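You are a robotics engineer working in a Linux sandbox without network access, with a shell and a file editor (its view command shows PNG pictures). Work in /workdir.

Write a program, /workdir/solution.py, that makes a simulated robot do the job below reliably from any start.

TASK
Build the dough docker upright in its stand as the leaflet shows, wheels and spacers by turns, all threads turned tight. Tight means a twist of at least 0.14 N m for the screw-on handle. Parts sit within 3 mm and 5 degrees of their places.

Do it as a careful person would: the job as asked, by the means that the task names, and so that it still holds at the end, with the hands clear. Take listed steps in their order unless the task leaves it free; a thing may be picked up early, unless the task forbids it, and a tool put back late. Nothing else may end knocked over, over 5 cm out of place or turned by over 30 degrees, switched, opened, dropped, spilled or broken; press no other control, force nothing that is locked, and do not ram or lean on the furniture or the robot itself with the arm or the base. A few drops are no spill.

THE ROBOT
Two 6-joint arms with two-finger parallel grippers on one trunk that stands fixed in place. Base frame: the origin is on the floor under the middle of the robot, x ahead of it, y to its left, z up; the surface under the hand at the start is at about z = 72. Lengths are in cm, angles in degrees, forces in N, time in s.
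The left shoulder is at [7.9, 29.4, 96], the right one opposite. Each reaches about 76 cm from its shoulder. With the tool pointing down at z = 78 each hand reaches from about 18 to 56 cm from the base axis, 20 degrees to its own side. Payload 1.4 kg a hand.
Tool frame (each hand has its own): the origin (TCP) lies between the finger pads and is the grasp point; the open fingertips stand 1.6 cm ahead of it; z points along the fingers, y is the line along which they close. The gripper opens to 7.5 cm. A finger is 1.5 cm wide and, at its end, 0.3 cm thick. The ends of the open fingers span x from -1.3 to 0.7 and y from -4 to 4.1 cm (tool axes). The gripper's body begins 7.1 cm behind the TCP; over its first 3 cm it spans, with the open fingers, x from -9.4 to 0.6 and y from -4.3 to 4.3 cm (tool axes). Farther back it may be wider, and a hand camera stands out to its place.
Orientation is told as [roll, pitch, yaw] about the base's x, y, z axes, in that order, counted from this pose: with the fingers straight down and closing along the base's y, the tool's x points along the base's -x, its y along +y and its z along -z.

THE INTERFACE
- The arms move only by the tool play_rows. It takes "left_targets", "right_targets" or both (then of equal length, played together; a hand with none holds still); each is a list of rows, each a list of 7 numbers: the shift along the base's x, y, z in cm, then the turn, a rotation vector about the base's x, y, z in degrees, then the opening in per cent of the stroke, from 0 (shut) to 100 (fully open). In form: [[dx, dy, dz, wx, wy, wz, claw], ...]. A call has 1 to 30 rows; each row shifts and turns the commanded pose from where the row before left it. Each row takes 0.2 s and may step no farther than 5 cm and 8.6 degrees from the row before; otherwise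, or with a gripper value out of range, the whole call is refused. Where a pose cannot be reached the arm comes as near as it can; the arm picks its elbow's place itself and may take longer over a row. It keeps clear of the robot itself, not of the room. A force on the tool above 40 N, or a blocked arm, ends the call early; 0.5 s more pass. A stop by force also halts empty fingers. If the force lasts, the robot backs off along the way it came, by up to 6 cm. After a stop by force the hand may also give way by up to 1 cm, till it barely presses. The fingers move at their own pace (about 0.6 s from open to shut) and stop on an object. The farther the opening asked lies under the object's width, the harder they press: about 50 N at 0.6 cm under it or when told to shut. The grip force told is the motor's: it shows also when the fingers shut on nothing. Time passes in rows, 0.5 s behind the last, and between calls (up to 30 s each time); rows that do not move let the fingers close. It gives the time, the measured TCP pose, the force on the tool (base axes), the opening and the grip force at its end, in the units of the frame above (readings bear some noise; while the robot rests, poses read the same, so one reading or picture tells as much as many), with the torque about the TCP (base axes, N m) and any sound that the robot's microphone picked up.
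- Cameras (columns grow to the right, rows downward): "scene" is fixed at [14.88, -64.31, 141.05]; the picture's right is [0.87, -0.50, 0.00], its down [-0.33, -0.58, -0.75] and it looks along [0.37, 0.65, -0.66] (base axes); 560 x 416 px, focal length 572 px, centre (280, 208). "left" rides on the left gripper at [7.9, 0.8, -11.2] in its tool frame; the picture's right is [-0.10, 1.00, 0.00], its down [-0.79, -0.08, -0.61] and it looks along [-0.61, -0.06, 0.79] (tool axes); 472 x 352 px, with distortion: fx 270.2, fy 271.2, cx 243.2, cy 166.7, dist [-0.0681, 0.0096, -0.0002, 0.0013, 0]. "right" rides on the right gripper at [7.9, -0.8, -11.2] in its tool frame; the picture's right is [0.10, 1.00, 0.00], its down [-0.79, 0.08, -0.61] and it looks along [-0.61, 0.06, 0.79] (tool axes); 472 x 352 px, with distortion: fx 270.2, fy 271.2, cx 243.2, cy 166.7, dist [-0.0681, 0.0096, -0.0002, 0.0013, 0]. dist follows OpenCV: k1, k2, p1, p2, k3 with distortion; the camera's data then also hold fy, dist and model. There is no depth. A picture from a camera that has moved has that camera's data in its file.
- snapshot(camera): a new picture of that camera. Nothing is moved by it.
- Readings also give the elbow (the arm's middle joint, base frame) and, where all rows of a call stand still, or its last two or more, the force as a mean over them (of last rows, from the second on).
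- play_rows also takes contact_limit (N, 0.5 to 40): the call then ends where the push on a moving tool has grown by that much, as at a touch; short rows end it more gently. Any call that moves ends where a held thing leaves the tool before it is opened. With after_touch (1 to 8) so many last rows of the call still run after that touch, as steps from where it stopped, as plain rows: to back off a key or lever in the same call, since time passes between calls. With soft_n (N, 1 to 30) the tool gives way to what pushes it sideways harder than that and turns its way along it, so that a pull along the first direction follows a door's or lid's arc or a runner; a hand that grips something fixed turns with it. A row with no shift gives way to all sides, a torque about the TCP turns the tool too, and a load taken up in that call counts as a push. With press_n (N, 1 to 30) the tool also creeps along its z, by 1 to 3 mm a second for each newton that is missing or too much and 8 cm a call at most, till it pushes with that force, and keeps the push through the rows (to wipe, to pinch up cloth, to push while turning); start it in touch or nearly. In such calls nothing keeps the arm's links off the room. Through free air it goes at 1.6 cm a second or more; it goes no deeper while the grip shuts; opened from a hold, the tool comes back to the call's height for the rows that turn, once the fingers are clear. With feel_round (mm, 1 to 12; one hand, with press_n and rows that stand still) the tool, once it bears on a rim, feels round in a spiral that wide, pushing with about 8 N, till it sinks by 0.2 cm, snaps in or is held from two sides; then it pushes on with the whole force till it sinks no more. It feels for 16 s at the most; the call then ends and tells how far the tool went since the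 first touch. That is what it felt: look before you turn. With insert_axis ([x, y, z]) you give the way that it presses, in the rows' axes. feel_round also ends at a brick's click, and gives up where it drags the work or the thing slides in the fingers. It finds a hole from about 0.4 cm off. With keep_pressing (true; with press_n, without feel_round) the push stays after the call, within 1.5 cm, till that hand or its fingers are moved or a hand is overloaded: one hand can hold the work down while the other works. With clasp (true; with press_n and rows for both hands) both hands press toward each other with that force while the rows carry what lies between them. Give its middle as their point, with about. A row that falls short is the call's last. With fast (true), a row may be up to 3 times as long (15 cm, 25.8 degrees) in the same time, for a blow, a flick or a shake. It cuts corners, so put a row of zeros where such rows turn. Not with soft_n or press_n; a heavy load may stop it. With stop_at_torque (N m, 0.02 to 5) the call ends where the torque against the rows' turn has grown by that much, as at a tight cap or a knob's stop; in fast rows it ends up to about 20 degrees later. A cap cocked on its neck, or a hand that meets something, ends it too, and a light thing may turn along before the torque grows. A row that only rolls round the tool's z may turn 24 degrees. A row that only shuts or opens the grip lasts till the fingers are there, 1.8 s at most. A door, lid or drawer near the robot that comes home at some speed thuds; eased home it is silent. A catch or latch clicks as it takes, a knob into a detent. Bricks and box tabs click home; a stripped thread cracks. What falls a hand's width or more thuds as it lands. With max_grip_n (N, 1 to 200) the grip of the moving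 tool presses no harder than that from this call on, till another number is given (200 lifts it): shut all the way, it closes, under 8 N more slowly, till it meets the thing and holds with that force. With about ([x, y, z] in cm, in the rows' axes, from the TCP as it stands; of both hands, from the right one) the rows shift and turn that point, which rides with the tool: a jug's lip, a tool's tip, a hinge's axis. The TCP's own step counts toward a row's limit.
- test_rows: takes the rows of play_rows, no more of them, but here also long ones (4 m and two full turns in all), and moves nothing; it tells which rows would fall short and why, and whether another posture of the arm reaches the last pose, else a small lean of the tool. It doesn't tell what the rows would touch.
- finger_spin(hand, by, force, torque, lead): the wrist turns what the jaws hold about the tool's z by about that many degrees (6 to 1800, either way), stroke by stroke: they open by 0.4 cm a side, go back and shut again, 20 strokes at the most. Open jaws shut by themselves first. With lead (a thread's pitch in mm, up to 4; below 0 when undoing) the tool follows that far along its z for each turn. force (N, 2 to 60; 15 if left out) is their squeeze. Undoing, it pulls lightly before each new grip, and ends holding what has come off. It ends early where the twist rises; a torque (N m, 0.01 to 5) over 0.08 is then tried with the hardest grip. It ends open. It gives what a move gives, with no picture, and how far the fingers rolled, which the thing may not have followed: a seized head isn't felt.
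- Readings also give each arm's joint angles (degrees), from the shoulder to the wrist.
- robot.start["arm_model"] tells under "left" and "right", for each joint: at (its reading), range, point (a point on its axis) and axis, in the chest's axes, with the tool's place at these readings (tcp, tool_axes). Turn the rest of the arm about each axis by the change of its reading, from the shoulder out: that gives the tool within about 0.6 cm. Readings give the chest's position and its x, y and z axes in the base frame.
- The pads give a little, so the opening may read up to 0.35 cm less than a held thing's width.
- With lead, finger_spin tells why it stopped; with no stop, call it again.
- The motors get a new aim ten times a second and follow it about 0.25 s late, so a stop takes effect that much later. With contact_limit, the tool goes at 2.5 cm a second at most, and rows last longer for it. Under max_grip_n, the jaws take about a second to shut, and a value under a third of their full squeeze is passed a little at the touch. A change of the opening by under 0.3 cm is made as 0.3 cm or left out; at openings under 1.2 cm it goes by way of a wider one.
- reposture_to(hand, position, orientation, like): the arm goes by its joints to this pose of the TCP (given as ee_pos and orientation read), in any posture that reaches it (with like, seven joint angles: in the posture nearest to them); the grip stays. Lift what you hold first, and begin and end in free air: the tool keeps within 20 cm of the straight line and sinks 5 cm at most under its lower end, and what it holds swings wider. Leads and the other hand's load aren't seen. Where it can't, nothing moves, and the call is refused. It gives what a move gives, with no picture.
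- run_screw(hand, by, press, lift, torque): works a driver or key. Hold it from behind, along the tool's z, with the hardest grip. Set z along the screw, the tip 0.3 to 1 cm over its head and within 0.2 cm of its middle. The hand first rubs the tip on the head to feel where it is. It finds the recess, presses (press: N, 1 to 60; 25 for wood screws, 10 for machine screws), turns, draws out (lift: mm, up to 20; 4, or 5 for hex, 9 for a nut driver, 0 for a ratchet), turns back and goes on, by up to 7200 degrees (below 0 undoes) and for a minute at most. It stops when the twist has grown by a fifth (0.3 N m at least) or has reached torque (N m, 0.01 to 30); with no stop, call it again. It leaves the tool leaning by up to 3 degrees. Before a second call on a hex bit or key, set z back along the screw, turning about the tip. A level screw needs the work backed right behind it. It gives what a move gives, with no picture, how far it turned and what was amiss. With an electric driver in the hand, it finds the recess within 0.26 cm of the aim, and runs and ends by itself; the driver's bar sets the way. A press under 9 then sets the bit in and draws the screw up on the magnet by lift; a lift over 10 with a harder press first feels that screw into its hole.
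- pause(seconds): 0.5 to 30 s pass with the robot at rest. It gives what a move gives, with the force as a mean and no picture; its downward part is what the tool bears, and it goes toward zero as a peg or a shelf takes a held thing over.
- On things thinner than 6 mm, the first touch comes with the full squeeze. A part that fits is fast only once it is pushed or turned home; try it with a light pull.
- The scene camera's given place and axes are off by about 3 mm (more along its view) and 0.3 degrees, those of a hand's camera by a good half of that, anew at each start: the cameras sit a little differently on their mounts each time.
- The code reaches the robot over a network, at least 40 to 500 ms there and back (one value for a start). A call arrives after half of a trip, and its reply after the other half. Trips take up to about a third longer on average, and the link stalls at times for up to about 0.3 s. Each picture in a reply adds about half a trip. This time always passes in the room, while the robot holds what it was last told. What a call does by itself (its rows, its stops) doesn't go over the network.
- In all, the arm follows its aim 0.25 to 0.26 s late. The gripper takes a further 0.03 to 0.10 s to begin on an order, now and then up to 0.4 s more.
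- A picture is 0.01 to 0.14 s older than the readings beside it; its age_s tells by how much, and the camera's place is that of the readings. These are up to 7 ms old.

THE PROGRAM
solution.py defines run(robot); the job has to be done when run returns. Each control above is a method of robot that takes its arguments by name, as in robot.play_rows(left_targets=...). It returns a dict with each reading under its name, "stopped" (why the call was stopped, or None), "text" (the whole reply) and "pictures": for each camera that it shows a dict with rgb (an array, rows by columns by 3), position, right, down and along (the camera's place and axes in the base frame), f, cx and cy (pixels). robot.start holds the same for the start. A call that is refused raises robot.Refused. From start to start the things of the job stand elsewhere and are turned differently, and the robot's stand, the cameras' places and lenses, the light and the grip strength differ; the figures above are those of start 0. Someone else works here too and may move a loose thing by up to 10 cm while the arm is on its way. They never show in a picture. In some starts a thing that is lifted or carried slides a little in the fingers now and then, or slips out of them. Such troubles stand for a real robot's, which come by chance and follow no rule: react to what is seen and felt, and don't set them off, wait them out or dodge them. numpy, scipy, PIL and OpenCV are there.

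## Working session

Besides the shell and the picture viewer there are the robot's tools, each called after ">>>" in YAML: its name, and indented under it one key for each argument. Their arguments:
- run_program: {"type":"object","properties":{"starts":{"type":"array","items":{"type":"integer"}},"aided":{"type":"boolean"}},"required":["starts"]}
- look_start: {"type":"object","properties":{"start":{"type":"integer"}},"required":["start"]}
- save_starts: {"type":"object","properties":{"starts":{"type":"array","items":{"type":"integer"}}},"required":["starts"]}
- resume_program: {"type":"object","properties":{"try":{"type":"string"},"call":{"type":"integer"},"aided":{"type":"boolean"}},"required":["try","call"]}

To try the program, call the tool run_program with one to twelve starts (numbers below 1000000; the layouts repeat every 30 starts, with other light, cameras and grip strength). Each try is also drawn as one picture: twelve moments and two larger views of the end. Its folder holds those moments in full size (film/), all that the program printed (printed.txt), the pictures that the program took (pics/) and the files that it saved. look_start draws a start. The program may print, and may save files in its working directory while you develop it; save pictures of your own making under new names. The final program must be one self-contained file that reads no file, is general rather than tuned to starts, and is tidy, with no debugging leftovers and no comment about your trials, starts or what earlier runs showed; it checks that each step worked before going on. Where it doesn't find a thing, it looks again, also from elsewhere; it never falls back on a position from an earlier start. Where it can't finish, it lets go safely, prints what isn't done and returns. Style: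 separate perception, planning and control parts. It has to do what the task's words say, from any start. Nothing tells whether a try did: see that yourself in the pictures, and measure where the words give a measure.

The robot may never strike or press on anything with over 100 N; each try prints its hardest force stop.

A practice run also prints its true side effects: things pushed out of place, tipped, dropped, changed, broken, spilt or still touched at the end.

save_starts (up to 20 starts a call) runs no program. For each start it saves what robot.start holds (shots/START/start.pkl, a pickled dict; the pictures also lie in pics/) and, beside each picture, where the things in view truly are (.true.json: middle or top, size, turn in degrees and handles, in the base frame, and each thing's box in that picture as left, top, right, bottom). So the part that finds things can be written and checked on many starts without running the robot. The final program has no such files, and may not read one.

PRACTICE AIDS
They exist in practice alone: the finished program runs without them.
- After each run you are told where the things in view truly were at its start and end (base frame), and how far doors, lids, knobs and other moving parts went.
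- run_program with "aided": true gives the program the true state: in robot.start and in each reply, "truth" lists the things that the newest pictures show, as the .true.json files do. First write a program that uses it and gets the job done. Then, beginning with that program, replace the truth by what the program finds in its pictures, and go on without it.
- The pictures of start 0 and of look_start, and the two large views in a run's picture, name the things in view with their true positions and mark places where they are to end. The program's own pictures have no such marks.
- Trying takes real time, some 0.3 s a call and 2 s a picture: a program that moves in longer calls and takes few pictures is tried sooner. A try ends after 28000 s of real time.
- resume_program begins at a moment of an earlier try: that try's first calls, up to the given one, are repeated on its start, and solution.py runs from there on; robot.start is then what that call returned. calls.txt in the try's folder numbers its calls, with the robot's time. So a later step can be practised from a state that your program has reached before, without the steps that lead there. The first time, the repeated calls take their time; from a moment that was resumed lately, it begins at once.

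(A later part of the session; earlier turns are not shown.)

```bash
cd /workdir && cat src/h_planning.py src/i_control.py
```

```text
# ======================================================================================
# Planning: free postures, paths, viewpoints and grasps.
# ======================================================================================

TABLE_TOP = box(200, 300, 60, TABLE).moved(shift(x=110))
OWN_BODY = [box(60, 85.5, 81.75, 85.5).moved(shift(x=-14.25)), box(60, 85.5, 0, 82).moved(shift(x=-20)),
            box(20, 30, 85, 140).moved(shift(x=-8.25)), *(drum(5.25, 85, 99.75).moved(shift(6, y)) for y in (30, -30))]
FAR = 4.0
APPROACH = 5.0


def tool_axes(yaw, tilt, lean=0.0):
    """Fingers that point toward yaw, raised by tilt from straight down, the camera beneath them."""
    return spins(UP, yaw) @ spins([0, -1, 0], tilt) @ spins([1, 0, 0], lean) @ FINGERS_DOWN


def poses(positions, axes):
    result = np.zeros(axes.shape[:-2] + (4, 4))
    result[..., :3, :3], result[..., :3, 3], result[..., 3, 3] = axes, positions, 1
    return result


def grid(*values):
    return [axis.ravel() for axis in np.meshgrid(*(np.asarray(v, float) for v in values), indexing='ij')]


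def between(a, b, step):
    """Postures from a (left out) to b, no joint moving more than step from one to the next."""
    count = max(1, int(np.ceil(np.abs(b - a).max() / step)))
    return a + (b - a) * np.arange(1, count + 1)[:, None] / count


def room_round(points, tools, blocks, margins=0.0):
    """For each tool pose: the least distance of these points of the tool from the blocks, less their margins; FAR at most."""
    middle = (points.min(0) + points.max(0)) / 2
    radius = (np.linalg.norm(points - middle, axis=1) + margins).max()
    placed = points @ np.swapaxes(tools[:, :3, :3], 1, 2) + tools[:, None, :3, 3]
    room = np.full(len(tools), FAR)
    for block in blocks:
        near = block.distance(tools[:, :3, :3] @ middle + tools[:, :3, 3]) - radius < room
        if near.any():
            room[near] = np.minimum(room[near], (block.distance(placed[near]) - margins).min(1))
    return room


class Planner:
    """All postures here are true ones: the joint readings plus the errors that the belief has found."""

    def __init__(self, belief, openings):
        self.belief, self.kinematics, self.openings = belief, belief.kinematics, openings
        self.keep_out, self.failed_grasps, self.ways_back = [], [], {hand: [] for hand in HANDS}
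        self.random = np.random.default_rng(0)

    def slack(self, hand, joints, reserve=1.0):
        return self.kinematics[hand].slack(joints - self.belief.joint_error(hand), reserve)

    def strain(self, hand, joints):
        """How awkward postures are: near a limit, or with the wrist far from straight. Infinite if out of reach."""
        slack = self.slack(hand, joints)
        strain = np.maximum(15 - slack, 0) / 10 + np.abs(joints[..., 4] - 90) / 60 + np.abs(joints[..., 5]) / 200
        return np.where(slack > 3, strain, np.inf)

    def thing_blocks(self, names):
        return [block.moved(self.belief.place(name)) for name in names for block in self.belief.models[name].blocks]

    def held_by(self, hand):
        return [name for name in self.belief.models if self.belief.parents[name] == hand]

    def arm_blocks(self, hand, joints=None):
        joints = self.belief.true_joints(hand) if joints is None else joints
        tool, marks = self.kinematics[hand].forward(joints), self.kinematics[hand].skeleton(joints)
        blocks = [block.moved(tool) for block in gripper_at(hand, self.openings[hand]).blocks]
        blocks += [rod(a, b, 4.0) for a, b in zip(marks, marks[1:])]
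        return [Block(block.place, block.half + [0, 0, 1.5], block.radius + 1.5) for block in blocks]

    def obstacles(self, hand):
        names = [name for name in self.belief.models if self.belief.parents[name] != hand]
        return [TABLE_TOP, *self.keep_out, *self.thing_blocks(names), *self.arm_blocks(other(hand))]

    def link_room(self, hand, joints, blocks):
        """The room round the forearm and the wrist, which also keeps off the first joint's axis."""
        marks = self.kinematics[hand].skeleton(joints)
        forearm = marks[:, 1:2] + (marks[:, 2:3] - marks[:, 1:2]) * np.linspace(0, 1, 7)[:, None]
        links = np.concatenate([forearm, marks[:, 3:]], axis=1)
        out = np.linalg.norm(marks[:, 3, :2] - self.kinematics[hand].points[0][:2], axis=1)
        return np.min([out, *(block.distance(links).min(1) for block in blocks)], axis=0) - 4.0

    def body_room(self, hand, joints, blocks):
        """The room round the arm behind its fingers. The robot also shuns its own body, by where it reads the arm to be."""
        forward, model, read = self.kinematics[hand].forward, gripper_at(hand, STROKE), joints - self.belief.joint_error(hand)
        real = np.minimum(self.link_room(hand, joints, blocks), room_round(model.body_skin, forward(joints), [*blocks, *OWN_BODY]))
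        shunned = np.minimum(self.link_room(hand, read, OWN_BODY) - 0.3, room_round(model.body_skin, forward(read), OWN_BODY, model.margins))
        return np.minimum(real, 1.5 * shunned)

    def clearance(self, hand, joints, blocks):
        """For each posture: the room round the whole arm and what it holds."""
        load = [carry(self.belief.values[name] @ shift(z=-slide), self.belief.models[name].skin)
                for name in self.held_by(hand) for slide in {0.0, self.belief.models[name].slide}]
        front = np.vstack([gripper_at(hand, self.openings[hand]).finger_skin, *load])
        return np.minimum(room_round(front, self.kinematics[hand].forward(joints), [*blocks, *OWN_BODY]),
                          self.body_room(hand, joints, blocks))

    def path(self, hand, goal, margin=2.0):
        """Postures that lead to goal with margin all round, by random detours or the way that the arm came; or None."""
        start, blocks = self.belief.true_joints(hand), self.obstacles(hand)
        kinematics = self.kinematics[hand]
        ends = self.clearance(hand, np.array([start, goal]), blocks) - 0.15
        spots = kinematics.forward(np.array([start, goal]))[:, :3, 3]

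        def is_free(postures):
            away = np.linalg.norm(kinematics.forward(postures)[:, None, :3, 3] - spots, axis=2)
            return np.all(self.clearance(hand, postures, blocks) >= np.minimum(margin, (ends + 0.15 * away).min(1)))

        routes = [[goal]]
        for spread in (3, 6, 11, 18, 28):
            lifts = self.random.normal([0, -0.9, 0.2, -0.2, 0, 0], [0.4, 0.6, 0.8, 0.9, 0.6, 0.6], (3, 25, 6)) * spread
            first, middle, last = lifts + np.array([start, (start + goal) / 2, goal])[:, None]
            options = [[a, goal] for a in (*middle, *first[:8], *last[:8])] + [[a, b, goal] for a, b in zip(first, last)]
            options += [[a, m, b, goal] for a, m, b in zip(first, middle, last)] if spread > 6 else []
            options = [route for route in options if self.slack(hand, np.array(route[:-1])).min() > 2]
            routes += sorted(options, key=lambda route: np.abs(np.diff([start, *route], axis=0)).max(1).sum())
        back = self.ways_back[hand]
        routes += [[*back[:count], *route] for route in routes[:30] for count in range(1, len(back) + 1)]
        for route in routes if ends[1] > 0 else ():
            legs = list(zip([start, *route], route))
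            if is_free(np.array(route)) and all(is_free(between(a, b, 1.5)) for a, b in legs):
                self.ways_back[hand] = [a for a, _ in reversed(legs)]
                return np.vstack([between(a, b, 4.0) for a, b in legs])
        return None

    def line(self, hand, goal, step=1.5):
        """Postures that take the tool straight to a pose, as far as the arm can follow."""
        start = self.belief.place(hand)
        way, turning = np.split(step_between(start, goal), 2)
        count = max(1, int(np.ceil(max(np.linalg.norm(way) / step, np.linalg.norm(turning) / 6))))
        tools = [pose(start[:3, 3] + way * k / count, rotation(turning * k / count) @ start[:3, :3]) for k in range(1, count + 1)]
        postures = self.kinematics[hand].solve(tools)
        return postures[np.logical_and.accumulate(self.slack(hand, postures, 0.6) > 0.5)]

    def free_postures(self, hand, tools, cost, avoid=()):
        """Of tool poses with these costs, the free postures, cheapest first."""
        joints = self.kinematics[hand].solve(tools)
        cost = cost + self.strain(hand, joints)
        order = [k for k in np.argsort(cost) if np.isfinite(cost[k])]
        blocks = [*self.obstacles(hand), *avoid]
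        for first in range(0, len(order), 40):
            batch = joints[order[first:first + 40]]
            yield from batch[self.clearance(hand, batch, blocks) >= 2.5]

    def viewpoints(self, hand, target, distance, dip, toward=None, avoid=()):
        """Free postures whose camera has target a little above its axis, best first.

        It is wanted at this distance, looking down by dip degrees, and toward this heading if one is given.
        """
        mount = self.belief.values[hand + ' camera']
        ray = mount[:3, :3] @ rotation([8, 0, 0]) @ UP
        outward = heading(target - self.kinematics[hand].points[0])
        yaw, tilt, away = grid(outward + np.arange(-100, 101, 10), np.arange(-35, 71, 5), distance * np.array([0.85, 1, 1.2, 1.45]))
        axes = tool_axes(yaw, tilt)
        sight = axes @ ray
        tools = poses(target - sight * away[:, None] - axes @ mount[:3, 3], axes)
        cost = np.abs(np.log(away / distance)) * 5 + np.abs(np.degrees(np.arcsin(-sight[:, 2])) - dip) / 20
        return self.free_postures(hand, tools, cost + (0 if toward is None else np.abs(wrap(yaw - toward)) / 15), avoid)

    def entry(self, seat):
        return self.belief.place(seat.base) @ shift(z=seat.entry)

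    def deliveries(self, hand, holds, seat):
        """For each hold (rows) and each turn of the thing on its seat (columns): the tool's pose at the entry, and its cost."""
        entry, kinematics = self.entry(seat), self.kinematics[hand]
        turned = np.array([turn(z=angle) @ inverse(seat.foot) for angle in range(0, 360, max(seat.key, 10))]) @ holds[:, None]
        postures = [kinematics.solve(entry @ move @ turned) for move in seat.moves]
        costs = np.max([self.strain(hand, joints) for joints in postures], axis=0)
        for joints in postures if seat.sweeps else ():
            able = np.isfinite(costs)
            room = self.body_room(hand, joints[able], []) if able.any() else 0
            costs[able] += np.where(room > 0.3, np.maximum(2.5 - room, 0) / 2, np.inf)
        return entry @ turned, costs

    def grasps(self, name, seat=None):
        """The ways in which a hand can take a thing and then bring it to a seat, best first."""
        model, place = self.belief.models[name], self.belief.place(name)
        holds, costs = model_holds(model, seat)
        others = [thing for thing in self.belief.models if thing != name and self.belief.parents[thing] not in HANDS]
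        boards = [thing for thing in others if self.belief.models[thing] is BOARD]
        floors = [TABLE_TOP, *self.thing_blocks(boards)]
        things = self.thing_blocks(thing for thing in others if thing not in boards)
        stations = np.array([shift(z=rise) @ place @ holds for rise in (0, APPROACH / 2, APPROACH)])
        for failed in self.failed_grasps:
            alike = np.einsum('ij,nij->n', failed[:3, :3], stations[0, :, :3, :3]) > 2.8
            costs = costs + 1.5 * alike * (np.linalg.norm(stations[0, :, :3, 3] - failed[:3, 3], axis=1) < 2)
        found = []
        for hand in HANDS:
            joints = self.kinematics[hand].solve(stations)
            total = costs + self.strain(hand, joints).max(0) + max(0, -side_of(hand) * place[1, 3]) / 20
            index = np.flatnonzero(np.isfinite(total))
            if seat and len(index):
                total[index] += self.deliveries(hand, holds[index], seat)[1].min(1)
                index = index[np.isfinite(total[index])]
            if not len(index):
                continue
            body = np.min([self.body_room(hand, station[index], floors + things) for station in joints], axis=0)
            for gap in model.gaps:
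                opening = min(model.width + 2 * gap, STROKE)
                skin = np.vstack([gripper_at(hand, width).finger_skin for width in (opening, model.width)])
                below = room_round(skin, stations[0, index], floors)
                beside = np.min([room_round(skin, station[index], things) for station in stations], axis=0)
                tight = np.maximum(1.2 - beside, 0) * 2 + np.maximum(2 - body, 0) + (model.gaps[0] - gap) * 2
                found += [Grasp(total[index[k]] + tight[k], name, hand, holds[index[k]], opening)
                          for k in np.flatnonzero((below > 0.1) & (beside > 0.15) & (body > 0.9))]
        return sorted(found, key=lambda grasp: grasp.cost)

    def ground_under(self, point, reach):
        """The height of the level ground round a point; None where a board's edge runs there."""
        boards = self.thing_blocks(name for name, model in self.belief.models.items() if model is BOARD)
        beyond = min((np.max(np.abs(carry(inverse(block.place), point))[:2] - block.half[:2]) for block in boards), default=0)
        return TABLE + BOARD_HEIGHT if beyond < -reach else TABLE if beyond > reach and len(boards) == 2 else None

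    def resting_places(self, hand, name, seat=None):
        """Free, level places on which a hand can lay what it holds. With a seat: only those good for going on to it."""
        belief, model = self.belief, self.belief.models[name]
        things = self.thing_blocks(thing for thing, kind in belief.models.items() if thing != name and kind is not BOARD)
        reach, spots = np.linalg.norm(model.skin[:, :2], axis=1).max(), []
        for x, y in zip(*grid(np.arange(27, 50, 3), np.arange(-42, 43, 3))):
            ground = self.ground_under([x, y, TABLE], reach + 0.5)
            if ground and min(block.distance(np.array([x, y, ground + 0.5])) for block in things) > reach + 3:
                spots.append([x, y, ground + model.rest])
        if not spots:
            return
        places = np.array([pose(spot) @ turn(z=angle) for spot in spots for angle in range(0, 360, 20)])
        hold = inverse(belief.values[name])
        stations = [self.kinematics[hand].solve(shift(z=rise) @ places @ hold) for rise in (0, APPROACH)]
        costs = np.max([self.strain(hand, joints) for joints in stations], axis=0) / 2
        costs += np.linalg.norm(places[:, :2, 3] - [38, 0.6 * belief.spot(name)[1]], axis=1) / 15 + (places[:, 2, 3] < TABLE + model.rest + 0.5)
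        onward = self.onward_costs(model, places, seat) if seat else 0 * costs
        blocks = [TABLE_TOP, *things]
        for k in [k for k in np.argsort(costs + onward) if np.isfinite(costs[k] + onward[k])][:80]:
            if self.body_room(hand, np.array([joints[k] for joints in stations]), blocks).min() > 1.5:
                before = belief.saved()
                belief.put(name, places[k], np.zeros(6))
                good = not seat or any(grasp.cost < onward[k] + 2 for grasp in self.grasps(name, seat)[:1])
                belief.restore(before)
                if good:
                    yield places[k]

    def onward_costs(self, model, places, seat):
        """About how hard it would be to take a thing from each of these places to its seat."""
        holds, liking = model_holds(model, seat)
        costs = []
        for hand in HANDS:
            total = liking + self.deliveries(hand, holds, seat)[1].min(1)
            costs += [total[k] + self.strain(hand, self.kinematics[hand].solve(places @ holds[k])) for k in np.argsort(total)[:12]]
        return np.min(costs, axis=0)


Grasp = collections.namedtuple('Grasp', 'cost name hand hold opening')

# Where a thing goes: its foot enters the base at a height, turned by a multiple of key, and is led to a depth. The tool must be able
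# to make the moves from the entry, which may sweep near the robot's body. The other camera watches from a distance, looking down by dip.
Seat = collections.namedtuple('Seat', 'base entry foot key depth moves sweeps distance dip')
QUARTER = 90.0
DEEPEST = 6.2
SEATS = {SPINDLE: Seat('stand', SOCKET_TOP, np.eye(4), 90, SOCKET_DEPTH, [shift(z=5), shift(z=-SOCKET_DEPTH)], False, 22, 20),
         HANDLE: Seat('spindle', TIP, MOUTH, 1, 1.0, [shift(z=2.5), turn(z=-QUARTER / 2), turn(z=-QUARTER - 5)], True, 19, 10),
         **{ring: Seat('spindle', TIP, shift(z=-ring.height / 2), 1, DEEPEST, [shift(z=2.5), shift(z=-DEEPEST - 0.6)], False, 19, 10)
            for ring in (WHEEL, SPACER)}}


def model_holds(model, seat):
    """Tool poses in a thing's own axes by which it can be held, and how little each is liked. Steep ones don't do for a seat."""
    if model is SPINDLE:
        yaw, tilt = grid(np.arange(0, 360, 10), [15, 20, 25, 30, 35])
        return poses([0, 0, TIP - 4.5], tool_axes(yaw, tilt)), np.abs(tilt - 22) / 15
    if model is HANDLE:
        yaw, tilt, lean, along = grid([180, 0], [-14, 0, 12, 24], [0, -12, 12, -22, 22], [0.9, -0.5])
        axes = tool_axes(yaw, tilt, lean)
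        tips = np.column_stack([along, 0 * yaw, -0.9 + 0.013 * np.abs(tilt) + 0.04 * np.abs(lean)])
        return poses(tips - axes @ [0, 0, 1.6], axes), np.abs(tilt) / 20 + np.abs(lean) / 12 + (0.9 - along) / 2
    yaw, tilt, up = grid(np.arange(0, 360, 9), np.arange(17 if seat else -25, 53, 7), [0.22, 0.45])
    axes, back = tool_axes(yaw, tilt), (0.4 if model is WHEEL else 0.15) - 0.02 * np.maximum(tilt - 31, 0)
    tips = np.where(tilt[:, None] < -5, Gripper.CORNER * [-1, 1, 1], Gripper.CORNER)
    corners = spins(UP, yaw)[:, :, 0] * -(back * (tilt > -5))[:, None] + (up - model.height / 2)[:, None] * UP
    liking = np.maximum((31 - tilt) / 12, (tilt - 31) / 7) if seat else np.maximum((10 - tilt) / 25, (tilt - 24) / 7)
    return poses(corners - np.einsum('nij,nj->ni', axes, tips), axes), np.maximum(liking, 0) + (up - 0.22) * 5


# ======================================================================================
# Control, part 1: moving the arms to true poses, in spite of their friction.
# ======================================================================================

OUT_OF_REACH = 'out of reach'


class Setback(Exception):
    """A step did not work out. It may be tried again."""


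class Misheld(Setback):
    """A thing has to be taken anew."""


class Dropped(Setback):
    """A thing has left the fingers."""


def tool_reading(reading, hand):
    axes = Rotation.from_euler('xyz', reading[hand + '_orientation'], degrees=True).as_matrix() @ FINGERS_DOWN
    return pose(reading[hand + '_ee_pos'], axes)


class Rig:
    """The robot's calls. It keeps the commanded poses and tells the belief of each reading."""

    BAND = np.array([0.3, 0.95, 0.48, 0.42, 0.47, 0.34])

    def __init__(self, robot):
        self.robot, self.reading = robot, dict(robot.start)
        self.kinematics = {hand: Kinematics(robot.start['arm_model'][hand], robot.start['chest position']) for hand in HANDS}
        self.aim = {hand: tool_reading(robot.start, hand) for hand in HANDS}
        self.belief = Belief(self.kinematics, {hand: self.kinematics[hand].solve(self.aim[hand]) for hand in HANDS})
        self.openings = {hand: robot.start[hand + '_width'] for hand in HANDS}
        self.claw = {hand: 100.0 for hand in HANDS}
        self.sag = {hand: np.zeros(6) for hand in HANDS}
        self.bands = {hand: self.BAND.copy() for hand in HANDS}
        self.mounts, self.grips, self.stopped, self.adrift = {}, {}, '', set(HANDS)

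    def take_in(self, reply, moved=None, travel=0.0):
        self.reading = reply
        for hand in HANDS:
            self.openings[hand] = reply[hand + '_width']
            self.note_pose(hand, tool_reading(reply, hand), travel if hand == moved else 0.0)

    def note_pose(self, hand, tool, travel=0.0):
        joints = self.kinematics[hand].solve(tool)
        if np.isnan(joints).any():
            joints = np.array(self.reading[hand + '_joint angles'])[JOINTS]
        self.belief.moved(hand, joints, travel)

    def picture(self, camera):
        picture = Picture(self.robot.snapshot(camera=camera)['pictures'][camera])
        if camera in HANDS:
            self.note_pose(camera, picture.pose @ inverse(self.mounts[camera]))
        return picture

    def check_grips(self):
        for hand, width in self.grips.items():
            if self.openings[hand] < width / 2:
                del self.grips[hand]
                raise Dropped(f'a part slipped out of the {hand} hand')

    def anchor(self, hand):
        """Command the pose that is read. At first, and after a row that fell short, the commanded pose is not known."""
        position, orientation, joints = (self.reading[f'{hand}_{key}'] for key in ('ee_pos', 'orientation', 'joint angles'))
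        with contextlib.suppress(self.robot.Refused):
            reply = self.robot.reposture_to(hand=hand, position=position, orientation=orientation, like=joints)
            self.aim[hand] = tool_reading(self.reading, hand)
            self.adrift.discard(hand)
            self.take_in(reply)

    def play(self, hand, aims, pace=4.5, travel=0.0, **options):
        """Command these tool poses, as the motors read them. Tells whether all were played."""
        stations = [self.aim[hand]]
        for aim in aims:
            start, step = stations[-1], step_between(stations[-1], aim)
            count = max(1, int(np.ceil(max(np.linalg.norm(step[:3]) / pace, np.linalg.norm(step[3:]) / 8.3))))
            stations += [pose(start[:3, 3] + step[:3] * k / count, rotation(step[3:] * k / count) @ start[:3, :3])
                         for k in range(1, count + 1)]
        for first in range(0, len(stations) - 1, 30):
            part = stations[first:first + 31]
            rows = [[*map(float, step_between(a, b)), self.claw[hand]] for a, b in zip(part, part[1:])]
            reply = self.robot.play_rows(**{hand + '_targets': rows}, **options)
            self.take_in(reply, hand, travel)
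            self.aim[hand] = part[-1]
            self.stopped = reply['stopped'] or (OUT_OF_REACH if 'as far as the arm can' in reply['text'] else '')
            if self.stopped == OUT_OF_REACH:
                self.adrift.add(hand)
            if self.stopped:
                self.aim[hand] = tool_reading(reply, hand)
                if hand in self.grips:
                    self.take_in(self.robot.play_rows(**{hand + '_targets': [[0.0] * 7] * 4}))
            self.check_grips()
            if self.stopped:
                return False
        return True

    def twist(self, hand):
        return self.reading[hand + '_wrist_torque'][2]

    def lag(self, hand):
        return np.nan_to_num(self.kinematics[hand].solve(self.aim[hand]) - self.belief.joints[hand])

    def band(self, hand, joints):
        """By how much each joint trails its command as it slides. The shoulder's grows with its load."""
        out = self.kinematics[hand].forward(joints)[:2, 3] - self.kinematics[hand].points[0][:2]
        return self.bands[hand] * [1, np.linalg.norm(out) / 50, 1, 1, 1, 1]

    def follow(self, hand, postures, free=True, **options):
        """Go through true postures. Each joint's command leads by what its friction takes."""
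        goals = np.reshape(postures, (-1, 6)) - self.belief.joint_error(hand)
        if not len(goals) or np.isnan(goals).any():
            self.stopped = OUT_OF_REACH
            return False
        if hand in self.adrift:
            self.anchor(hand)
        sag, lead, run, commands = self.sag[hand], self.lag(hand), np.zeros(6), []
        steps = np.diff([self.belief.joints[hand], *goals], axis=0)
        for goal, step in zip(goals, steps):
            run = np.where(run * step >= 0, run + step, step)
            side, band = np.sign(run), self.band(hand, goal)
            starting = sag + side * np.maximum(side * (lead - sag), 0.85 * band)
            lead = np.where(np.abs(run) > 0.5, sag + side * band, np.where(np.abs(run) > 0.05, starting, lead))
            commands.append(goal + lead)
        done = self.play(hand, self.kinematics[hand].forward(np.array(commands)), travel=np.abs(steps).sum(0), **options)
        if done and free and hand not in self.adrift:
            miss = np.clip(goals[-1] - self.belief.joints[hand], -1, 1) * (np.abs(run) > 0.5)
            self.sag[hand] = np.clip(sag + 0.3 * miss, -1, 1)
            self.bands[hand] = np.clip(self.bands[hand] + 0.1 * miss * side, 0.15, 1.5)
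        return done

    def point_slopes(self, hand, point):
        """How a point in base axes that rides on the tool moves for one degree of each joint."""
        return (adjoint(shift(*-point)) @ self.kinematics[hand].screws(self.belief.true_joints(hand)))[:3]

    def trim(self, hand, point, target, tolerance, height=0.15, tries=4):
        """Bring a point of the tool to a target with three joints, the finest that can move it every way."""
        for attempt in range(tries + 1):
            here = carry(self.belief.place(hand), point)
            miss = target - here
            if np.linalg.norm(miss[:2]) < tolerance and abs(miss[2]) < height or attempt == tries:
                return attempt < tries
            slopes, step = self.point_slopes(hand, here), np.zeros(6)
            joints = max(([1, 3, 4], [1, 2, 4], [0, 1, 4], [0, 1, 2]), key=lambda three: min(np.linalg.norm(slopes[:, three], -2), 0.13))
            step[joints] = np.clip(np.linalg.solve(slopes[:, joints], miss), -6, 6)
            reach = np.abs(step) * np.linalg.norm(slopes, axis=0)
            step[reach < 0.6 * np.where(np.arange(6) == 1, height, tolerance)] = 0
            if not self.follow(hand, self.belief.true_joints(hand) + step):
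                return False

    def lower(self, hand, point, depth, **options):
        """Lower a point of the tool by the shoulder alone, while friction holds the other joints."""
        step = np.zeros(6)
        step[1] = -depth / self.point_slopes(hand, carry(self.belief.place(hand), point))[2, 1]
        return self.follow(hand, between(self.belief.true_joints(hand), self.belief.true_joints(hand) + step, 0.4), free=False, **options)

    def preset_fingers(self, hand, opening):
        """Have the fingers go to this opening with the hand's next move."""
        self.grips.pop(hand, None)
        self.claw[hand] = float(np.clip(100 * opening / STROKE, 0, 100))

    def set_fingers(self, hand, opening):
        self.preset_fingers(hand, opening)
        self.play(hand, [self.aim[hand]])

    def grip(self, hand, width):
        """Shut the fingers. Tells whether they hold something of this width; from then on the grip is watched."""
        self.set_fingers(hand, 0)
        if abs(self.openings[hand] + 0.08 - width) < 0.25 + 0.08 * width:
            self.grips[hand] = width
        return hand in self.grips
```

```bash
cd /workdir && cat src/j_mover.py src/k_scout.py src/l_hands.py
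```

```text
# ======================================================================================
# Control, part 2: planned moves.
# ======================================================================================

class Mover:
    """Moves the arms along the planner's paths."""

    def __init__(self, rig, planner):
        self.rig, self.planner, self.belief = rig, planner, rig.belief

    def visit(self, hand, postures):
        """Go to the first of these postures to which there is a free path. Where the arm shies from the body, it goes on anew."""
        for goal in itertools.islice(postures, 5):
            for _ in range(2):
                path = self.planner.path(hand, goal) if np.isfinite(goal).all() else None
                if path is None:
                    break
                if self.rig.follow(hand, path):
                    return True
                if self.rig.stopped != OUT_OF_REACH:
                    return False
        return False

    def go(self, hand, tool):
        """Go to a pose of the tool. An idle arm that is in the way makes room first."""
        goal, idle = self.rig.kinematics[hand].solve(tool), other(hand)
        if np.isnan(goal).any():
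            return False
        below = self.rig.kinematics[hand].solve(shift(z=-APPROACH) @ tool)
        near = self.planner.clearance(hand, np.array([goal, np.where(np.isnan(below), goal, below)]), self.planner.arm_blocks(idle))
        if near.min() > 2.5 and self.visit(hand, [goal]):
            return True
        if not self.planner.held_by(idle):
            self.park(idle, wide=True)
        return self.visit(hand, [goal])

    def straight(self, hand, tool, **options):
        return self.rig.follow(hand, self.planner.line(hand, tool), **options)

    def rise(self, hand, height):
        return self.straight(hand, shift(z=height) @ self.belief.place(hand))

    def draw_back(self, hand, opening):
        """Open the fingers and take them back, along their length, from what was between them."""
        self.rig.set_fingers(hand, min(opening, STROKE))
        return self.straight(hand, self.belief.place(hand) @ shift(z=-7))

    def park(self, hand, wide=False):
        """Take a hand up and to its own side, out of the other one's way."""
        x, y, z = grid(*([20, 23], [46, 50]) if wide else ([24, 27, 30], [33, 38, 43]), [101, 103, 98])
        tools = poses(np.column_stack([x, side_of(hand) * y, z]), tool_axes(0 * x + side_of(hand) * (50 if wide else 5), 0 * x + 5))
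        if np.linalg.norm(tools[:, :3, 3] - self.belief.spot(hand), axis=1).min() < 1:
            return True
        return self.visit(hand, self.planner.free_postures(hand, tools, np.abs(y - (50 if wide else 35)) / 10 + np.abs(z - 101) / 4))


# ======================================================================================
# The job, part 1: looking round.
# ======================================================================================

class Scout:
    """Takes the cameras to where they can see the things that are wanted."""

    LOOKOUTS = [(26, 14, -30, 0), (26, 29, 0, 0), (28, 34, 12, 6)]
    HEIGHT = 100.5
    UNKNOWN_AIR = box(200, 300, TABLE, TABLE + BOARD_HEIGHT + TIP + 1).moved(shift(x=118))

    def __init__(self, mover, finder):
        self.mover, self.finder = mover, finder
        self.rig, self.planner, self.belief = mover.rig, mover.planner, mover.belief

    def review(self, camera):
        seen = self.finder.review(camera)
        self.planner.keep_out = self.far_wall() if 'holder' in self.belief.models else [self.UNKNOWN_AIR]
        return seen

    def far_wall(self):
        """The leaflet stands behind the parts and leans back; the arms stay in front of where it may be."""
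        middle = self.belief.spot('holder')
        spots = [self.belief.spot(name) for name, model in self.belief.models.items() if model is not BOARD]
        foot = max([middle[0] + 17] + [x + 7 for x, y, _ in spots if y < middle[1] + 45])
        return [box(20, 60, -10, 30).moved(shift(foot, middle[1] + 12, TABLE) @ turn(y=25) @ shift(x=10))]

    def from_lookouts(self, hand):
        """Yields after each picture."""
        for x, y, yaw, tilt in self.LOOKOUTS:
            self.rig.preset_fingers(hand, STROKE)
            if self.mover.go(hand, pose([x, side_of(hand) * y, self.HEIGHT], tool_axes(side_of(hand) * yaw, tilt))):
                yield self.review(hand)

    def look_at(self, hand, point, distance, dip=62, toward=None):
        self.rig.preset_fingers(hand, STROKE)
        there = self.mover.visit(hand, self.planner.viewpoints(hand, np.asarray(point, float), distance, dip, toward))
        return self.review(hand) if there else set()

    def survey(self):
        """Rise over all that may stand on the table, find out how each arm truly stands, and find the things."""
        self.planner.keep_out = [self.UNKNOWN_AIR]
        for hand in HANDS:
            self.mover.rise(hand, max(0.0, self.HEIGHT - self.belief.spot(hand)[2]))
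        for hand in HANDS:
            self.mover.park(hand)
        for hand in reversed(HANDS):
            list(self.from_lookouts(hand))
            self.mover.park(hand)
        for model in (STAND, SPINDLE):
            self.hunt(model)
        for hand in HANDS:
            self.look_at(hand, self.belief.spot('stand'), 30, 50)
            self.look_at(hand, self.belief.spot('stand') + [2, 28 * side_of(hand), 0], 38)
            self.mover.park(hand)
        self.hunt(BOARD, 2, needed=False)

    def views(self, model):
        """Take pictures from one place after another, where the thing was last first. Yields after each."""
        idle = [hand for hand in HANDS if not self.planner.held_by(hand)]
        last = self.finder.last_seen.pop(model, None)
        lead = 1 if (model is WHEEL if last is None else last[1] > 0) else -1
        idle.sort(key=lambda hand: -lead * side_of(hand))
        for hand in idle if last is not None else ():
            yield self.look_at(hand, last, 32)
            self.mover.park(hand)
        for hand in idle:
            yield from self.from_lookouts(hand)
            self.mover.park(hand)
        yield self.review('scene')
        for hand in idle:
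            for y, x in zip(*grid([28, 46, 8], [29, 43, 57])):
                yield self.look_at(hand, [x, side_of(hand) * y, TABLE], 25)
            self.mover.park(hand)

    def hunt(self, model, count=1, needed=True):
        """Look round until so many things of a kind are known."""
        views = self.views(model)
        while len(self.finder.known(model)) < count:
            if next(views, None) is None:
                if needed:
                    raise Setback(f'no {model.kind} was found')
                return


# ======================================================================================
# The job, part 2: taking things up and laying them down.
# ======================================================================================

class Picker:
    """Gets things into a hand, held so that they can go onto their seats."""

    DETOUR = 3.5

    def __init__(self, scout):
        self.scout, self.mover, self.finder, self.eyes = scout, scout.mover, scout.finder, scout.finder.eyes
        self.rig, self.planner, self.belief = scout.rig, scout.planner, scout.belief

    def best_grasp(self, model, seat):
        grasps = [grasp for name in self.finder.known(model) for grasp in self.planner.grasps(name, seat)[:1]]
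        return min(grasps, key=lambda grasp: grasp.cost, default=None)

    def take(self, model):
        """Take a thing of this kind. One that lies awkwardly is first laid down in a better way."""
        self.scout.hunt(model)
        grasp = self.best_grasp(model, SEATS[model])
        if model is not SPINDLE and (grasp is None or grasp.cost > self.DETOUR):
            detour = self.best_grasp(model, None)
            if detour and (grasp is None or detour.cost + self.DETOUR < grasp.cost):
                detour = self.pick(detour, None)
                self.lay_down(detour.hand, detour.name, SEATS[model])
                self.scout.hunt(model)
                grasp = self.best_grasp(model, SEATS[model])
        if grasp is None:
            self.finder.lose(self.finder.known(model)[0])
            raise Setback(f'no hand can get at the {model.kind}')
        return self.pick(grasp, SEATS[model])

    def tool_for(self, grasp, rise=0.0):
        return shift(z=rise) @ self.belief.place(grasp.name) @ grasp.hold

    def approach(self, grasp, seat):
        """Go over the thing and look at it from near by. Gives the grasp that is best by that look."""
        model = self.belief.models[grasp.name]
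        for _ in range(4):
            self.rig.preset_fingers(grasp.hand, grasp.opening)
            if not self.mover.go(grasp.hand, self.tool_for(grasp, APPROACH)):
                self.planner.failed_grasps.append(self.tool_for(grasp))
                raise Setback(f'there is no free way to the {model.kind}')
            aimed = self.tool_for(grasp)
            if grasp.name not in self.scout.review(grasp.hand):
                if grasp.name in self.belief.models:
                    self.finder.lose(grasp.name)
                raise Setback(f'the {model.kind} is not where it was')
            grasps = self.planner.grasps(grasp.name, seat)
            for option in grasps:
                off = step_between(aimed, self.tool_for(option))
                near = np.linalg.norm(off[:3]) < 1.5 and np.linalg.norm(off[3:]) < 15
                if option.hand == grasp.hand and near and option.cost < grasps[0].cost + 0.6:
                    return option
            if not grasps:
                break
            if grasps[0].hand != grasp.hand:
                self.mover.park(grasp.hand)
            grasp = grasps[0]
        raise Setback(f'no grasp fits the {model.kind}')

    def close_in(self, grasp):
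        """Go down to a thing, with a look before each stage, and grip it. Tells whether that worked."""
        hand, name = grasp.hand, grasp.name
        if not all(self.mover.straight(hand, self.tool_for(grasp, rise)) for rise in (APPROACH - 1.5, 1.5)):
            return False
        if not self.eyes.look(hand, name) or not self.mover.straight(hand, self.tool_for(grasp, 0.3)):
            return False
        self.rig.trim(hand, Gripper.CORNER, carry(self.tool_for(grasp), Gripper.CORNER), 0.15, 0.1)
        self.eyes.look(hand, name)
        off = np.linalg.norm(self.tool_for(grasp)[:3, 3] - self.belief.spot(hand))
        return off < 0.6 and self.rig.grip(hand, self.belief.models[name].width)

    def pick(self, grasp, seat):
        grasp = self.approach(grasp, seat)
        hand, name, model = grasp.hand, grasp.name, self.belief.models[grasp.name]
        self.rig.preset_fingers(hand, grasp.opening)
        if not self.close_in(grasp):
            self.planner.failed_grasps.append(self.tool_for(grasp))
            self.rig.set_fingers(hand, grasp.opening)
            self.mover.straight(hand, self.tool_for(grasp, APPROACH))
            self.eyes.unsettle(name)
            raise Setback(f'the fingers did not get hold of the {model.kind}')
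        self.belief.attach(name, hand)
        if model is HANDLE:
            lying = self.belief.values[name]
            self.belief.values[name] = pose(lying[:3, 3], swing(lying[:3, 1], [0, np.sign(lying[1, 1]), 0]) @ lying[:3, :3])
        self.belief.shake(name, [0.2, 0.3, 0.1, 2, 2, 2])
        self.belief.loosen(name, [0, 0, 0, 0, 0, {WHEEL: 6, SPINDLE: 2.3}.get(model, 0)])
        self.lift_clear(hand, name)
        return grasp

    def lift_clear(self, hand, name):
        """Lift until the thing itself is seen to be high enough, as it may slide in the fingers."""
        wanted = self.belief.spot(name)[2] + APPROACH + self.belief.models[name].slide
        for _ in range(3):
            self.mover.rise(hand, wanted - self.belief.spot(name)[2])
            self.eyes.look(hand, name)
            if self.belief.spot(name)[2] > wanted - 1.2:
                return

    def lay_down(self, hand, name, seat=None):
        """Lay a held thing on a free place; with a seat, on one from which it can be taken there."""
        model = self.belief.models[name]
        for place in itertools.islice(self.planner.resting_places(hand, name, seat), 4):
            if self.mover.go(hand, shift(z=APPROACH + model.slide) @ place @ inverse(self.belief.values[name])):
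                break
        else:
            raise Setback(f'there is no free place for the {model.kind}')
        self.scout.review(hand)
        self.mover.straight(hand, shift(z=0.4) @ place @ inverse(self.belief.values[name]))
        middle = self.belief.values[name][:3, 3]
        self.rig.lower(hand, middle, self.belief.spot(name)[2] - place[2, 3] + 0.2)
        self.rig.set_fingers(hand, min(model.width + 2, STROKE))
        self.belief.attach(name, None)
        self.eyes.unsettle(name)
        self.belief.assume(name, None, place, [99, 99, 0.05, 0.5, 0.5, 99])
        self.mover.rise(hand, APPROACH + model.slide)
        self.scout.review(hand)
```

```bash
cd /workdir && cat src/m_fitting.py src/n_job.py
```

```text
# ======================================================================================
# The job, part 3: fitting a held part, watched from the side by the other hand's camera.
# ======================================================================================

class Fitting:
    """One part, in one hand, on its way to its seat."""

    HOVER, CAUGHT = 0.35, 0.27

    def __init__(self, scout, hand, name):
        self.scout, self.mover, self.eyes = scout, scout.mover, scout.finder.eyes
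        self.rig, self.planner, self.belief = scout.rig, scout.planner, scout.belief
        self.hand, self.name, self.model = hand, name, self.belief.models[name]
        self.seat, self.axes = SEATS[self.model], None

    def foot(self):
        """The end of the part that goes in first, in tool axes."""
        return self.belief.values[self.name] @ self.seat.foot

    def offset(self):
        """Where that end is, seen from the seat's entry."""
        return (inverse(self.planner.entry(self.seat)) @ self.belief.place(self.hand) @ self.foot())[:3, 3]

    def tool_at(self, rise):
        """The tool's pose that has the part in line with its seat, so far over the entry."""
        entry, foot = self.planner.entry(self.seat), self.foot()
        angle = heading(entry[:3, :3].T @ self.axes @ foot[:3, 0])
        return entry @ shift(z=rise) @ turn(z=self.seat.key * round(angle / self.seat.key)) @ inverse(foot)

    def present(self):
        """Carry the part over its seat, make sure of where that is, and post the other camera."""
        for _ in range(3):
            tools, costs = self.planner.deliveries(self.hand, inverse(self.belief.values[self.name])[None], self.seat)
            for k in np.argsort(costs[0])[:min(4, np.isfinite(costs).sum())]:
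                self.axes = tools[0, k, :3, :3]
                if self.mover.go(self.hand, self.tool_at(3.0 + self.model.slide)):
                    break
            else:
                raise Misheld(f'the {self.model.kind} cannot be brought to its seat as it is held')
            self.belief.shake(self.name, [0.05, 0.02, 0.05, 0.3, 1, 0.3])
            aimed = self.planner.entry(self.seat)[:3, 3]
            picture = self.eyes.snap(self.hand)
            self.eyes.sight(picture, self.name)
            if not self.eyes.sight(picture, self.seat.base).seen:
                self.find_seat()
            if np.linalg.norm(self.planner.entry(self.seat)[:3, 3] - aimed) < 2:
                if self.post_watcher():
                    return
                self.find_seat()
        raise Setback(f'the {self.model.kind} and its seat cannot be seen together')

    def find_seat(self):
        self.scout.look_at(other(self.hand), self.belief.spot('stand', [0, 0, 5]), 34, 40)

    def sweep(self):
        """Poses that the holding tool will pass through."""
        return [self.tool_at(0), self.tool_at(-self.seat.depth)]

    def post_watcher(self):
        """Set the other hand's camera so that it looks across the holding fingers. Tells whether it sees both parts."""
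        watcher, seat, tool = other(self.hand), self.seat, self.belief.place(self.hand)
        self.rig.preset_fingers(watcher, STROKE)
        avoid = [block for joints in self.rig.kinematics[self.hand].solve(self.sweep()) if np.isfinite(joints).all()
                 for block in self.planner.arm_blocks(self.hand, joints)]
        for across, distance in ((95, 1.0), (70, 1.2), (120, 1.4)):
            toward = heading(tool[:3, 2] - tool[:3, 0]) + side_of(self.hand) * across
            views = self.planner.viewpoints(watcher, self.planner.entry(seat)[:3, 3], seat.distance * distance, seat.dip, toward, avoid)
            if self.mover.visit(watcher, views):
                picture = self.eyes.snap(watcher)
                base, part = (self.eyes.sight(picture, name) for name in (seat.base, self.name))
                if base.gone or base.seen and part.seen:
                    return base.seen
        return False

    def watch(self, both=True):
        """Look from the side, and from behind. Tells whether the part was seen."""
        if both:
            return self.name in self.eyes.look_twice((other(self.hand), self.hand), self.name, self.seat.base)
        return self.name in self.eyes.look(other(self.hand), self.name, self.seat.base)

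    def keep_in_sight(self, both=True):
        if not self.watch(both) and not self.watch():
            self.give_up('is lost from sight')

    def touched(self):
        """Allow for what the two parts may have done to each other."""
        self.belief.shake(self.name, [0.03, 0.03, 0.03, 0.3, 1, 0.3])
        if self.seat.base == 'spindle':
            self.belief.loosen('spindle', [0, 0, 0, 0.3, 0.3, 0.3])

    def is_caught(self):
        return self.offset()[2] < -self.CAUGHT and np.linalg.norm(self.offset()[:2]) < 0.6

    def align(self):
        """Hover over the entry, so that lowering by the shoulder leads into it."""
        self.mover.straight(self.hand, self.tool_at(self.HOVER + 0.15))
        for attempt in range(7):
            entry = self.planner.entry(self.seat)[:3, 3]
            sinking = self.rig.point_slopes(self.hand, entry)[:, 1]
            foot = carry(self.belief.place(self.hand), self.foot()[:3, 3])
            target = entry + sinking / sinking[2] * np.clip(foot[2] - entry[2], self.HOVER - 0.1, self.HOVER + 0.1)
            if attempt > 1 and np.linalg.norm((foot - target)[:2]) < 0.09:
                return
            self.rig.trim(self.hand, self.foot()[:3, 3], target, 0.07)
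            self.keep_in_sight()

    def engage(self):
        """Get the part a little way into or onto its seat."""
        for _ in range(4):
            self.align()
            self.rig.lower(self.hand, self.foot()[:3, 3], self.offset()[2] + 0.75)
            self.touched()
            self.watch()
            if self.is_caught():
                return
            self.mover.straight(self.hand, self.tool_at(1.0))
            self.touched()
            self.watch()
        self.give_up('does not go onto its seat')

    def push(self, depth):
        """Go on to this depth. Where the part hangs, it is eased back and centred."""
        for _ in range(3):
            self.mover.straight(self.hand, self.tool_at(-depth), free=False, pace=0.6)
            self.touched()
            self.watch(both=False)
            if self.offset()[2] < 0.7 - depth:
                return True
            self.mover.straight(self.hand, self.tool_at(self.offset()[2] + 0.3), free=False)
        return False

    def give_up(self, reason):
        self.mover.straight(self.hand, self.tool_at(3.0 + self.model.slide), free=False, pace=1.0)
        raise Setback(f'the {self.model.kind} {reason}')


class Socketing(Fitting):
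    """The spindle's square foot has next to no play in the stand, and no chamfer.

    It is leant so that one corner dips into the socket, slid until that corner meets the socket's, and stood upright as it sinks.
    """

    LEAN, CAUGHT = 14.0, 0.45
    CORNERS = lift(rectangle(2, 2), 0)

    def leaning(self, corner, gap, depth, lean=LEAN, twist=0.0):
        """The tool's pose that has the foot's corner so far from the socket's two walls, and so deep."""
        entry = self.planner.entry(self.seat)
        low = pose(corner * (SOCKET / 2 - gap) - depth * UP, rotation(unit(np.cross(UP, corner)) * lean))
        return entry @ low @ turn(z=twist) @ shift(*(-corner * GRIP / 2)) @ inverse(entry) @ self.tool_at(0)

    def awkwardness(self, corner):
        joints = self.rig.kinematics[self.hand].solve([self.leaning(corner, 0.7, depth) for depth in (-1, 1)])
        strain = self.planner.strain(self.hand, joints).max()
        if np.isinf(strain):
            return strain
        return strain + FAR - self.planner.body_room(self.hand, joints, self.planner.obstacles(self.hand)).min()

    def steer(self, corner, gap, depth, tries):
        """Bring the low corner there. Gives by how much it is then seen to be off."""
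        point = carry(inverse(self.tool_at(0)) @ self.planner.entry(self.seat), corner * GRIP / 2)
        self.rig.trim(self.hand, point, carry(self.leaning(corner, gap, depth), point), 0.2, 0.06, tries)
        if gap < 0:
            self.touched()
        self.keep_in_sight(both=False)
        return np.linalg.norm(carry(self.belief.place(self.hand), point) - carry(self.leaning(corner, gap, depth), point))

    def enter(self, corner, twist):
        for depth in (-2.0, -0.5):
            self.mover.straight(self.hand, self.leaning(corner, 0.7, depth, twist=twist))
            self.keep_in_sight(both=depth < -1)
        if self.steer(corner, 0.65, -0.05, 3) > 0.6 or self.steer(corner, 0.6, 0.15, 2) > 0.6:
            return
        self.steer(corner, -0.15, 0.32, 1)
        self.steer(corner, -0.4, 0.45, 1)
        stages = zip((0.7, 0.9, 1.1, 1.2, 1.3, 1.4), self.LEAN * np.array([1, 0.85, 0.65, 0.45, 0.25, 0]))
        tools = [self.leaning(corner, -0.3, depth, lean, twist) for depth, lean in stages]
        self.rig.follow(self.hand, self.rig.kinematics[self.hand].solve(tools), free=False, pace=0.4)
        self.touched()
        self.watch(both=False)

    def corners(self):
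        """The corners by which the foot may well be leant, the best first."""
        costs = [self.awkwardness(corner) for corner in self.CORNERS]
        return [self.CORNERS[k] for k in np.argsort(costs) if costs[k] < min(min(costs) + 1, FAR + 3)]

    def sweep(self):
        return super().sweep() + [self.leaning(corner, 0.0, 1.0) for corner in self.corners()[:1]]

    def engage(self):
        """Later tries go by another corner, leave more to the eyes how the foot is turned, and turn it a little either way."""
        for corner, twist in zip(itertools.cycle(self.corners()), (0, 0, 3.5, -3.5, 7, -7)):
            self.enter(corner, twist)
            if self.is_caught():
                return
            self.mover.straight(self.hand, self.tool_at(2.0))
            self.touched()
            self.belief.loosen(self.name, [0, 0, 0, 0, 0, 2.5])
        self.give_up('does not go into the stand')


class Screwing:
    """Turns the engaged handle in quarter turns about the spindle, with a new grip for each."""

    PITCH = 0.125
    STIFF, RISING, TIGHT = 0.17, 0.25, 0.45

    def __init__(self, fitting):
        self.rig, self.belief, self.eyes, self.hand = fitting.rig, fitting.belief, fitting.eyes, fitting.hand
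        self.axis, self.first = self.belief.place('spindle'), self.belief.place(self.hand)
        self.hold = inverse(self.first) @ self.axis @ self.on_axis()
        self.feed, self.strokes = 0.0, 0

    def on_axis(self):
        """The handle's pose in the spindle's axes, brought in line with the thread."""
        mouth = self.belief.relative('handle', 'spindle')[0] @ MOUTH
        return shift(z=mouth[2, 3]) @ turn(z=heading(mouth[:3, 0])) @ inverse(MOUTH)

    def reckon(self):
        """Enter the handle anew: held about as at first, and on a spindle that may have been pushed about with its stand."""
        self.belief.put('handle', self.hold, [0.4, 0.1, 0.1, 3, 2, 2], self.hand)
        self.eyes.unsettle('stand')
        self.eyes.unsettle('spindle')
        self.belief.assume('handle', 'spindle', self.on_axis(), [99, 0.05, 0.05, 99, 0.7, 0.7])

    def angle(self):
        return rotation_vector(inverse(self.axis) @ self.belief.place(self.hand) @ inverse(self.first) @ self.axis)[2]

    def swing_to(self, end, press=0.0, **options):
        start = self.angle()
        angles = np.linspace(start, end, 2 + int(abs(end - start) / 6.2))[1:]
        tools = [self.axis @ shift(z=-self.feed - press) @ turn(z=angle) @ inverse(self.axis) @ self.first for angle in angles]
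        return self.rig.follow(self.hand, self.rig.kinematics[self.hand].solve(tools), **options)

    def regrip(self, angle):
        self.rig.set_fingers(self.hand, 5.5)
        self.swing_to(angle)
        if not self.rig.grip(self.hand, HANDLE.width):
            raise Dropped('the handle is no longer on the spindle')

    def creep(self):
        """Turn on in small steps, and tell whether the twist grows to well over what counts as tight."""
        for angle in self.angle() - 1.5 * np.arange(1, 11):
            self.swing_to(angle, 0.05, free=False)
            if self.rig.twist(self.hand) > self.TIGHT:
                return True
        return False

    def tighten(self, strokes):
        """Tells whether the handle came tight within so many strokes. Once the twist rises, a fast one would drag the stand round."""
        stiff = False
        for _ in range(strokes):
            for _ in range(3):
                if stiff and self.creep():
                    return True
                through = self.angle() < -QUARTER or self.swing_to(-QUARTER, 0.05, free=False, stop_at_torque=self.RISING)
                stiff = not through or self.rig.twist(self.hand) > self.STIFF
                if through:
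                    break
            self.strokes += 1
            self.feed = min(self.feed + self.PITCH / 4, TIP - SHOULDER - 0.45)
            self.regrip(0.0)
        return False

    def undo(self):
        self.swing_to(0.0, free=False)
        for _ in range(self.strokes + 1):
            self.regrip(-QUARTER)
            self.feed = max(self.feed - self.PITCH / 4, 0.0)
            self.swing_to(0.0, free=False)


# ======================================================================================
# The job, part 4: its steps, in the leaflet's order.
# ======================================================================================

class Job:
    TRIES = 7

    def __init__(self, robot):
        self.rig = Rig(robot)
        self.belief, self.eyes = self.rig.belief, Eyes(self.rig)
        self.planner, self.finder = Planner(self.belief, self.rig.openings), Finder(self.eyes)
        self.mover = Mover(self.rig, self.planner)
        self.scout = Scout(self.mover, self.finder)
        self.picker = Picker(self.scout)
        self.parts, self.count = [SPINDLE, *RINGS, HANDLE], 0

    def build(self):
        if 'stand' not in self.belief.models:
            self.scout.survey()
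        while self.parts:
            self.persist(self.parts[0])
            self.finder.wanted[self.parts.pop(0)] -= 1

    def held(self):
        return next(((hand, name) for hand in HANDS for name in self.planner.held_by(hand)), None)

    def persist(self, model):
        """Fit one part, starting over after each setback."""
        anew = False
        for attempt in range(self.TRIES):
            try:
                if self.held() and anew and model is not SPINDLE:
                    self.picker.lay_down(*self.held(), SEATS[model])
                if not self.held():
                    self.picker.take(model)
                fitting = (Socketing if model is SPINDLE else Fitting)(self.scout, *self.held())
                fitting.present()
                fitting.engage()
                {SPINDLE: self.seat_spindle, HANDLE: self.screw_handle}.get(model, self.seat_ring)(fitting)
                return
            except Setback as setback:
                print(f'{setback}.')
                anew = isinstance(setback, Misheld) or attempt % 2 == 1
                if isinstance(setback, Dropped) and self.fell_into_place(model):
                    return
        raise Setback(f'the {model.kind} could not be fitted')

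    def clear_hands(self):
        """Park both hands. One that is hemmed in waits for the other."""
        hands = sorted(HANDS, key=lambda hand: -np.linalg.norm(self.belief.spot(hand)[:2] - self.belief.spot('stand')[:2]))
        for hand in hands + hands[:1]:
            self.mover.park(hand)

    def fell_into_place(self, model):
        """After a part has slipped: take the hand away, and see whether the part went to its seat by itself."""
        hand, name = self.held()
        seat = SEATS[model]
        off = (inverse(self.planner.entry(seat)) @ self.belief.place(name) @ seat.foot)[:3, 3]
        self.finder.lose(name)
        if np.linalg.norm(off[:2]) < 3 and model is not HANDLE:
            self.mover.draw_back(hand, model.width + 2)
            self.clear_hands()
            return self.spindle_stands(hand) if model is SPINDLE else self.ring_is_on(model, hand, 0.0)
        self.mover.draw_back(hand, STROKE)
        self.clear_hands()
        return False

    def shows(self, name, hand, height):
        """Whether a part of the docker is seen in its place, from where a hand is or from elsewhere."""
        if name in self.eyes.look(hand, 'stand', 'spindle', name):
            return True
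        for looker in (other(hand), hand):
            views = self.planner.viewpoints(looker, self.belief.spot('stand', [0, 0, height]), 20, 30)
            if self.mover.visit(looker, views) and name in self.eyes.look(looker, 'stand', 'spindle', name):
                return True
            self.mover.park(looker)
        return False

    def spindle_stands(self, hand):
        self.belief.put('spindle', shift(z=SOCKET_FLOOR), [0.05, 0.05, 0.05, 0.7, 0.7, 1], 'stand', SPINDLE)
        if self.shows('spindle', hand, 12):
            return True
        self.finder.lose('spindle')
        return False

    def seat_spindle(self, fitting):
        if not fitting.push(SOCKET_DEPTH + 0.3) and fitting.offset()[2] > -2.5:
            fitting.give_up('jams in the stand')
        self.belief.attach('spindle', 'stand')
        self.mover.draw_back(fitting.hand, 4.0)
        if not self.spindle_stands(fitting.hand):
            raise Setback('the spindle is not seen in the stand')
        self.clear_hands()

    def ring_is_on(self, ring, hand, spin):
        """See whether one more ring lies on the stack; if so it counts as part of the spindle from now on."""
        height = stack_top(self.count) + ring.height / 2
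        self.belief.put('top ring', shift(z=height) @ turn(z=spin), [0.03, 0.03, 0.08, 0.5, 0.5, 10], 'spindle', ring)
        seen = self.shows('top ring', hand, SOCKET_FLOOR + height)
        self.belief.forget('top ring')
        if seen:
            self.count += 1
            self.belief.models['spindle'] = spindle_model(self.count)
        return seen

    def seat_ring(self, fitting):
        room = DEEPEST / max(-fitting.axes[2, 2], 0.8)
        depth = min(room, TIP - stack_top(self.count) - 0.3)
        if not fitting.push(2.5):
            fitting.give_up('hangs on the shoulder of the spindle')
        if depth > 3:
            fitting.push(depth)
        spin = heading(self.belief.relative(fitting.name, 'spindle')[0][:3, 0])
        self.finder.lose(fitting.name)
        self.mover.draw_back(fitting.hand, fitting.model.width + 1.5)
        self.belief.loosen('spindle', [0, 0, 0, 0.5, 0.5, 0.5])
        if not self.ring_is_on(fitting.model, fitting.hand, spin):
            raise Setback(f'the {fitting.model.kind} is not seen on the stack')
        self.finder.last_seen.pop(fitting.model)
        self.clear_hands()

    def screw_handle(self, fitting):
        screwing, watcher = Screwing(fitting), other(fitting.hand)
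        for _ in range(3):
            before = fitting.offset()[2]
            if not self.mover.park(watcher, wide=True):
                fitting.give_up('has no room to be turned')
            tight = screwing.tighten(30)
            screwing.reckon()
            fitting.post_watcher()
            fitting.watch()
            height = fitting.offset()[2]
            if tight and height < SHOULDER - TIP + 0.38:
                break
            if tight or height > before - 0.15:
                self.mover.park(watcher, wide=True)
                screwing.undo()
                fitting.give_up('does not run down its thread')
        else:
            raise Setback('the handle does not come tight')
        self.belief.attach('handle', 'spindle')
        self.mover.draw_back(fitting.hand, STROKE)

    def let_go(self):
        """Lay down what a hand still holds, and take both hands away."""
        try:
            if self.held():
                self.picker.lay_down(*self.held())
        except Setback as setback:
            print(f'{setback}.')
        for hand in HANDS:
            self.mover.park(hand)


def run(robot):
    job = Job(robot)
    try:
        job.build()
    except (Setback, robot.Refused, np.linalg.LinAlgError) as trouble:
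        print(f'Not done: {trouble}. Still to fit: {", ".join(part.kind for part in job.parts)}.')
    job.let_go()
```

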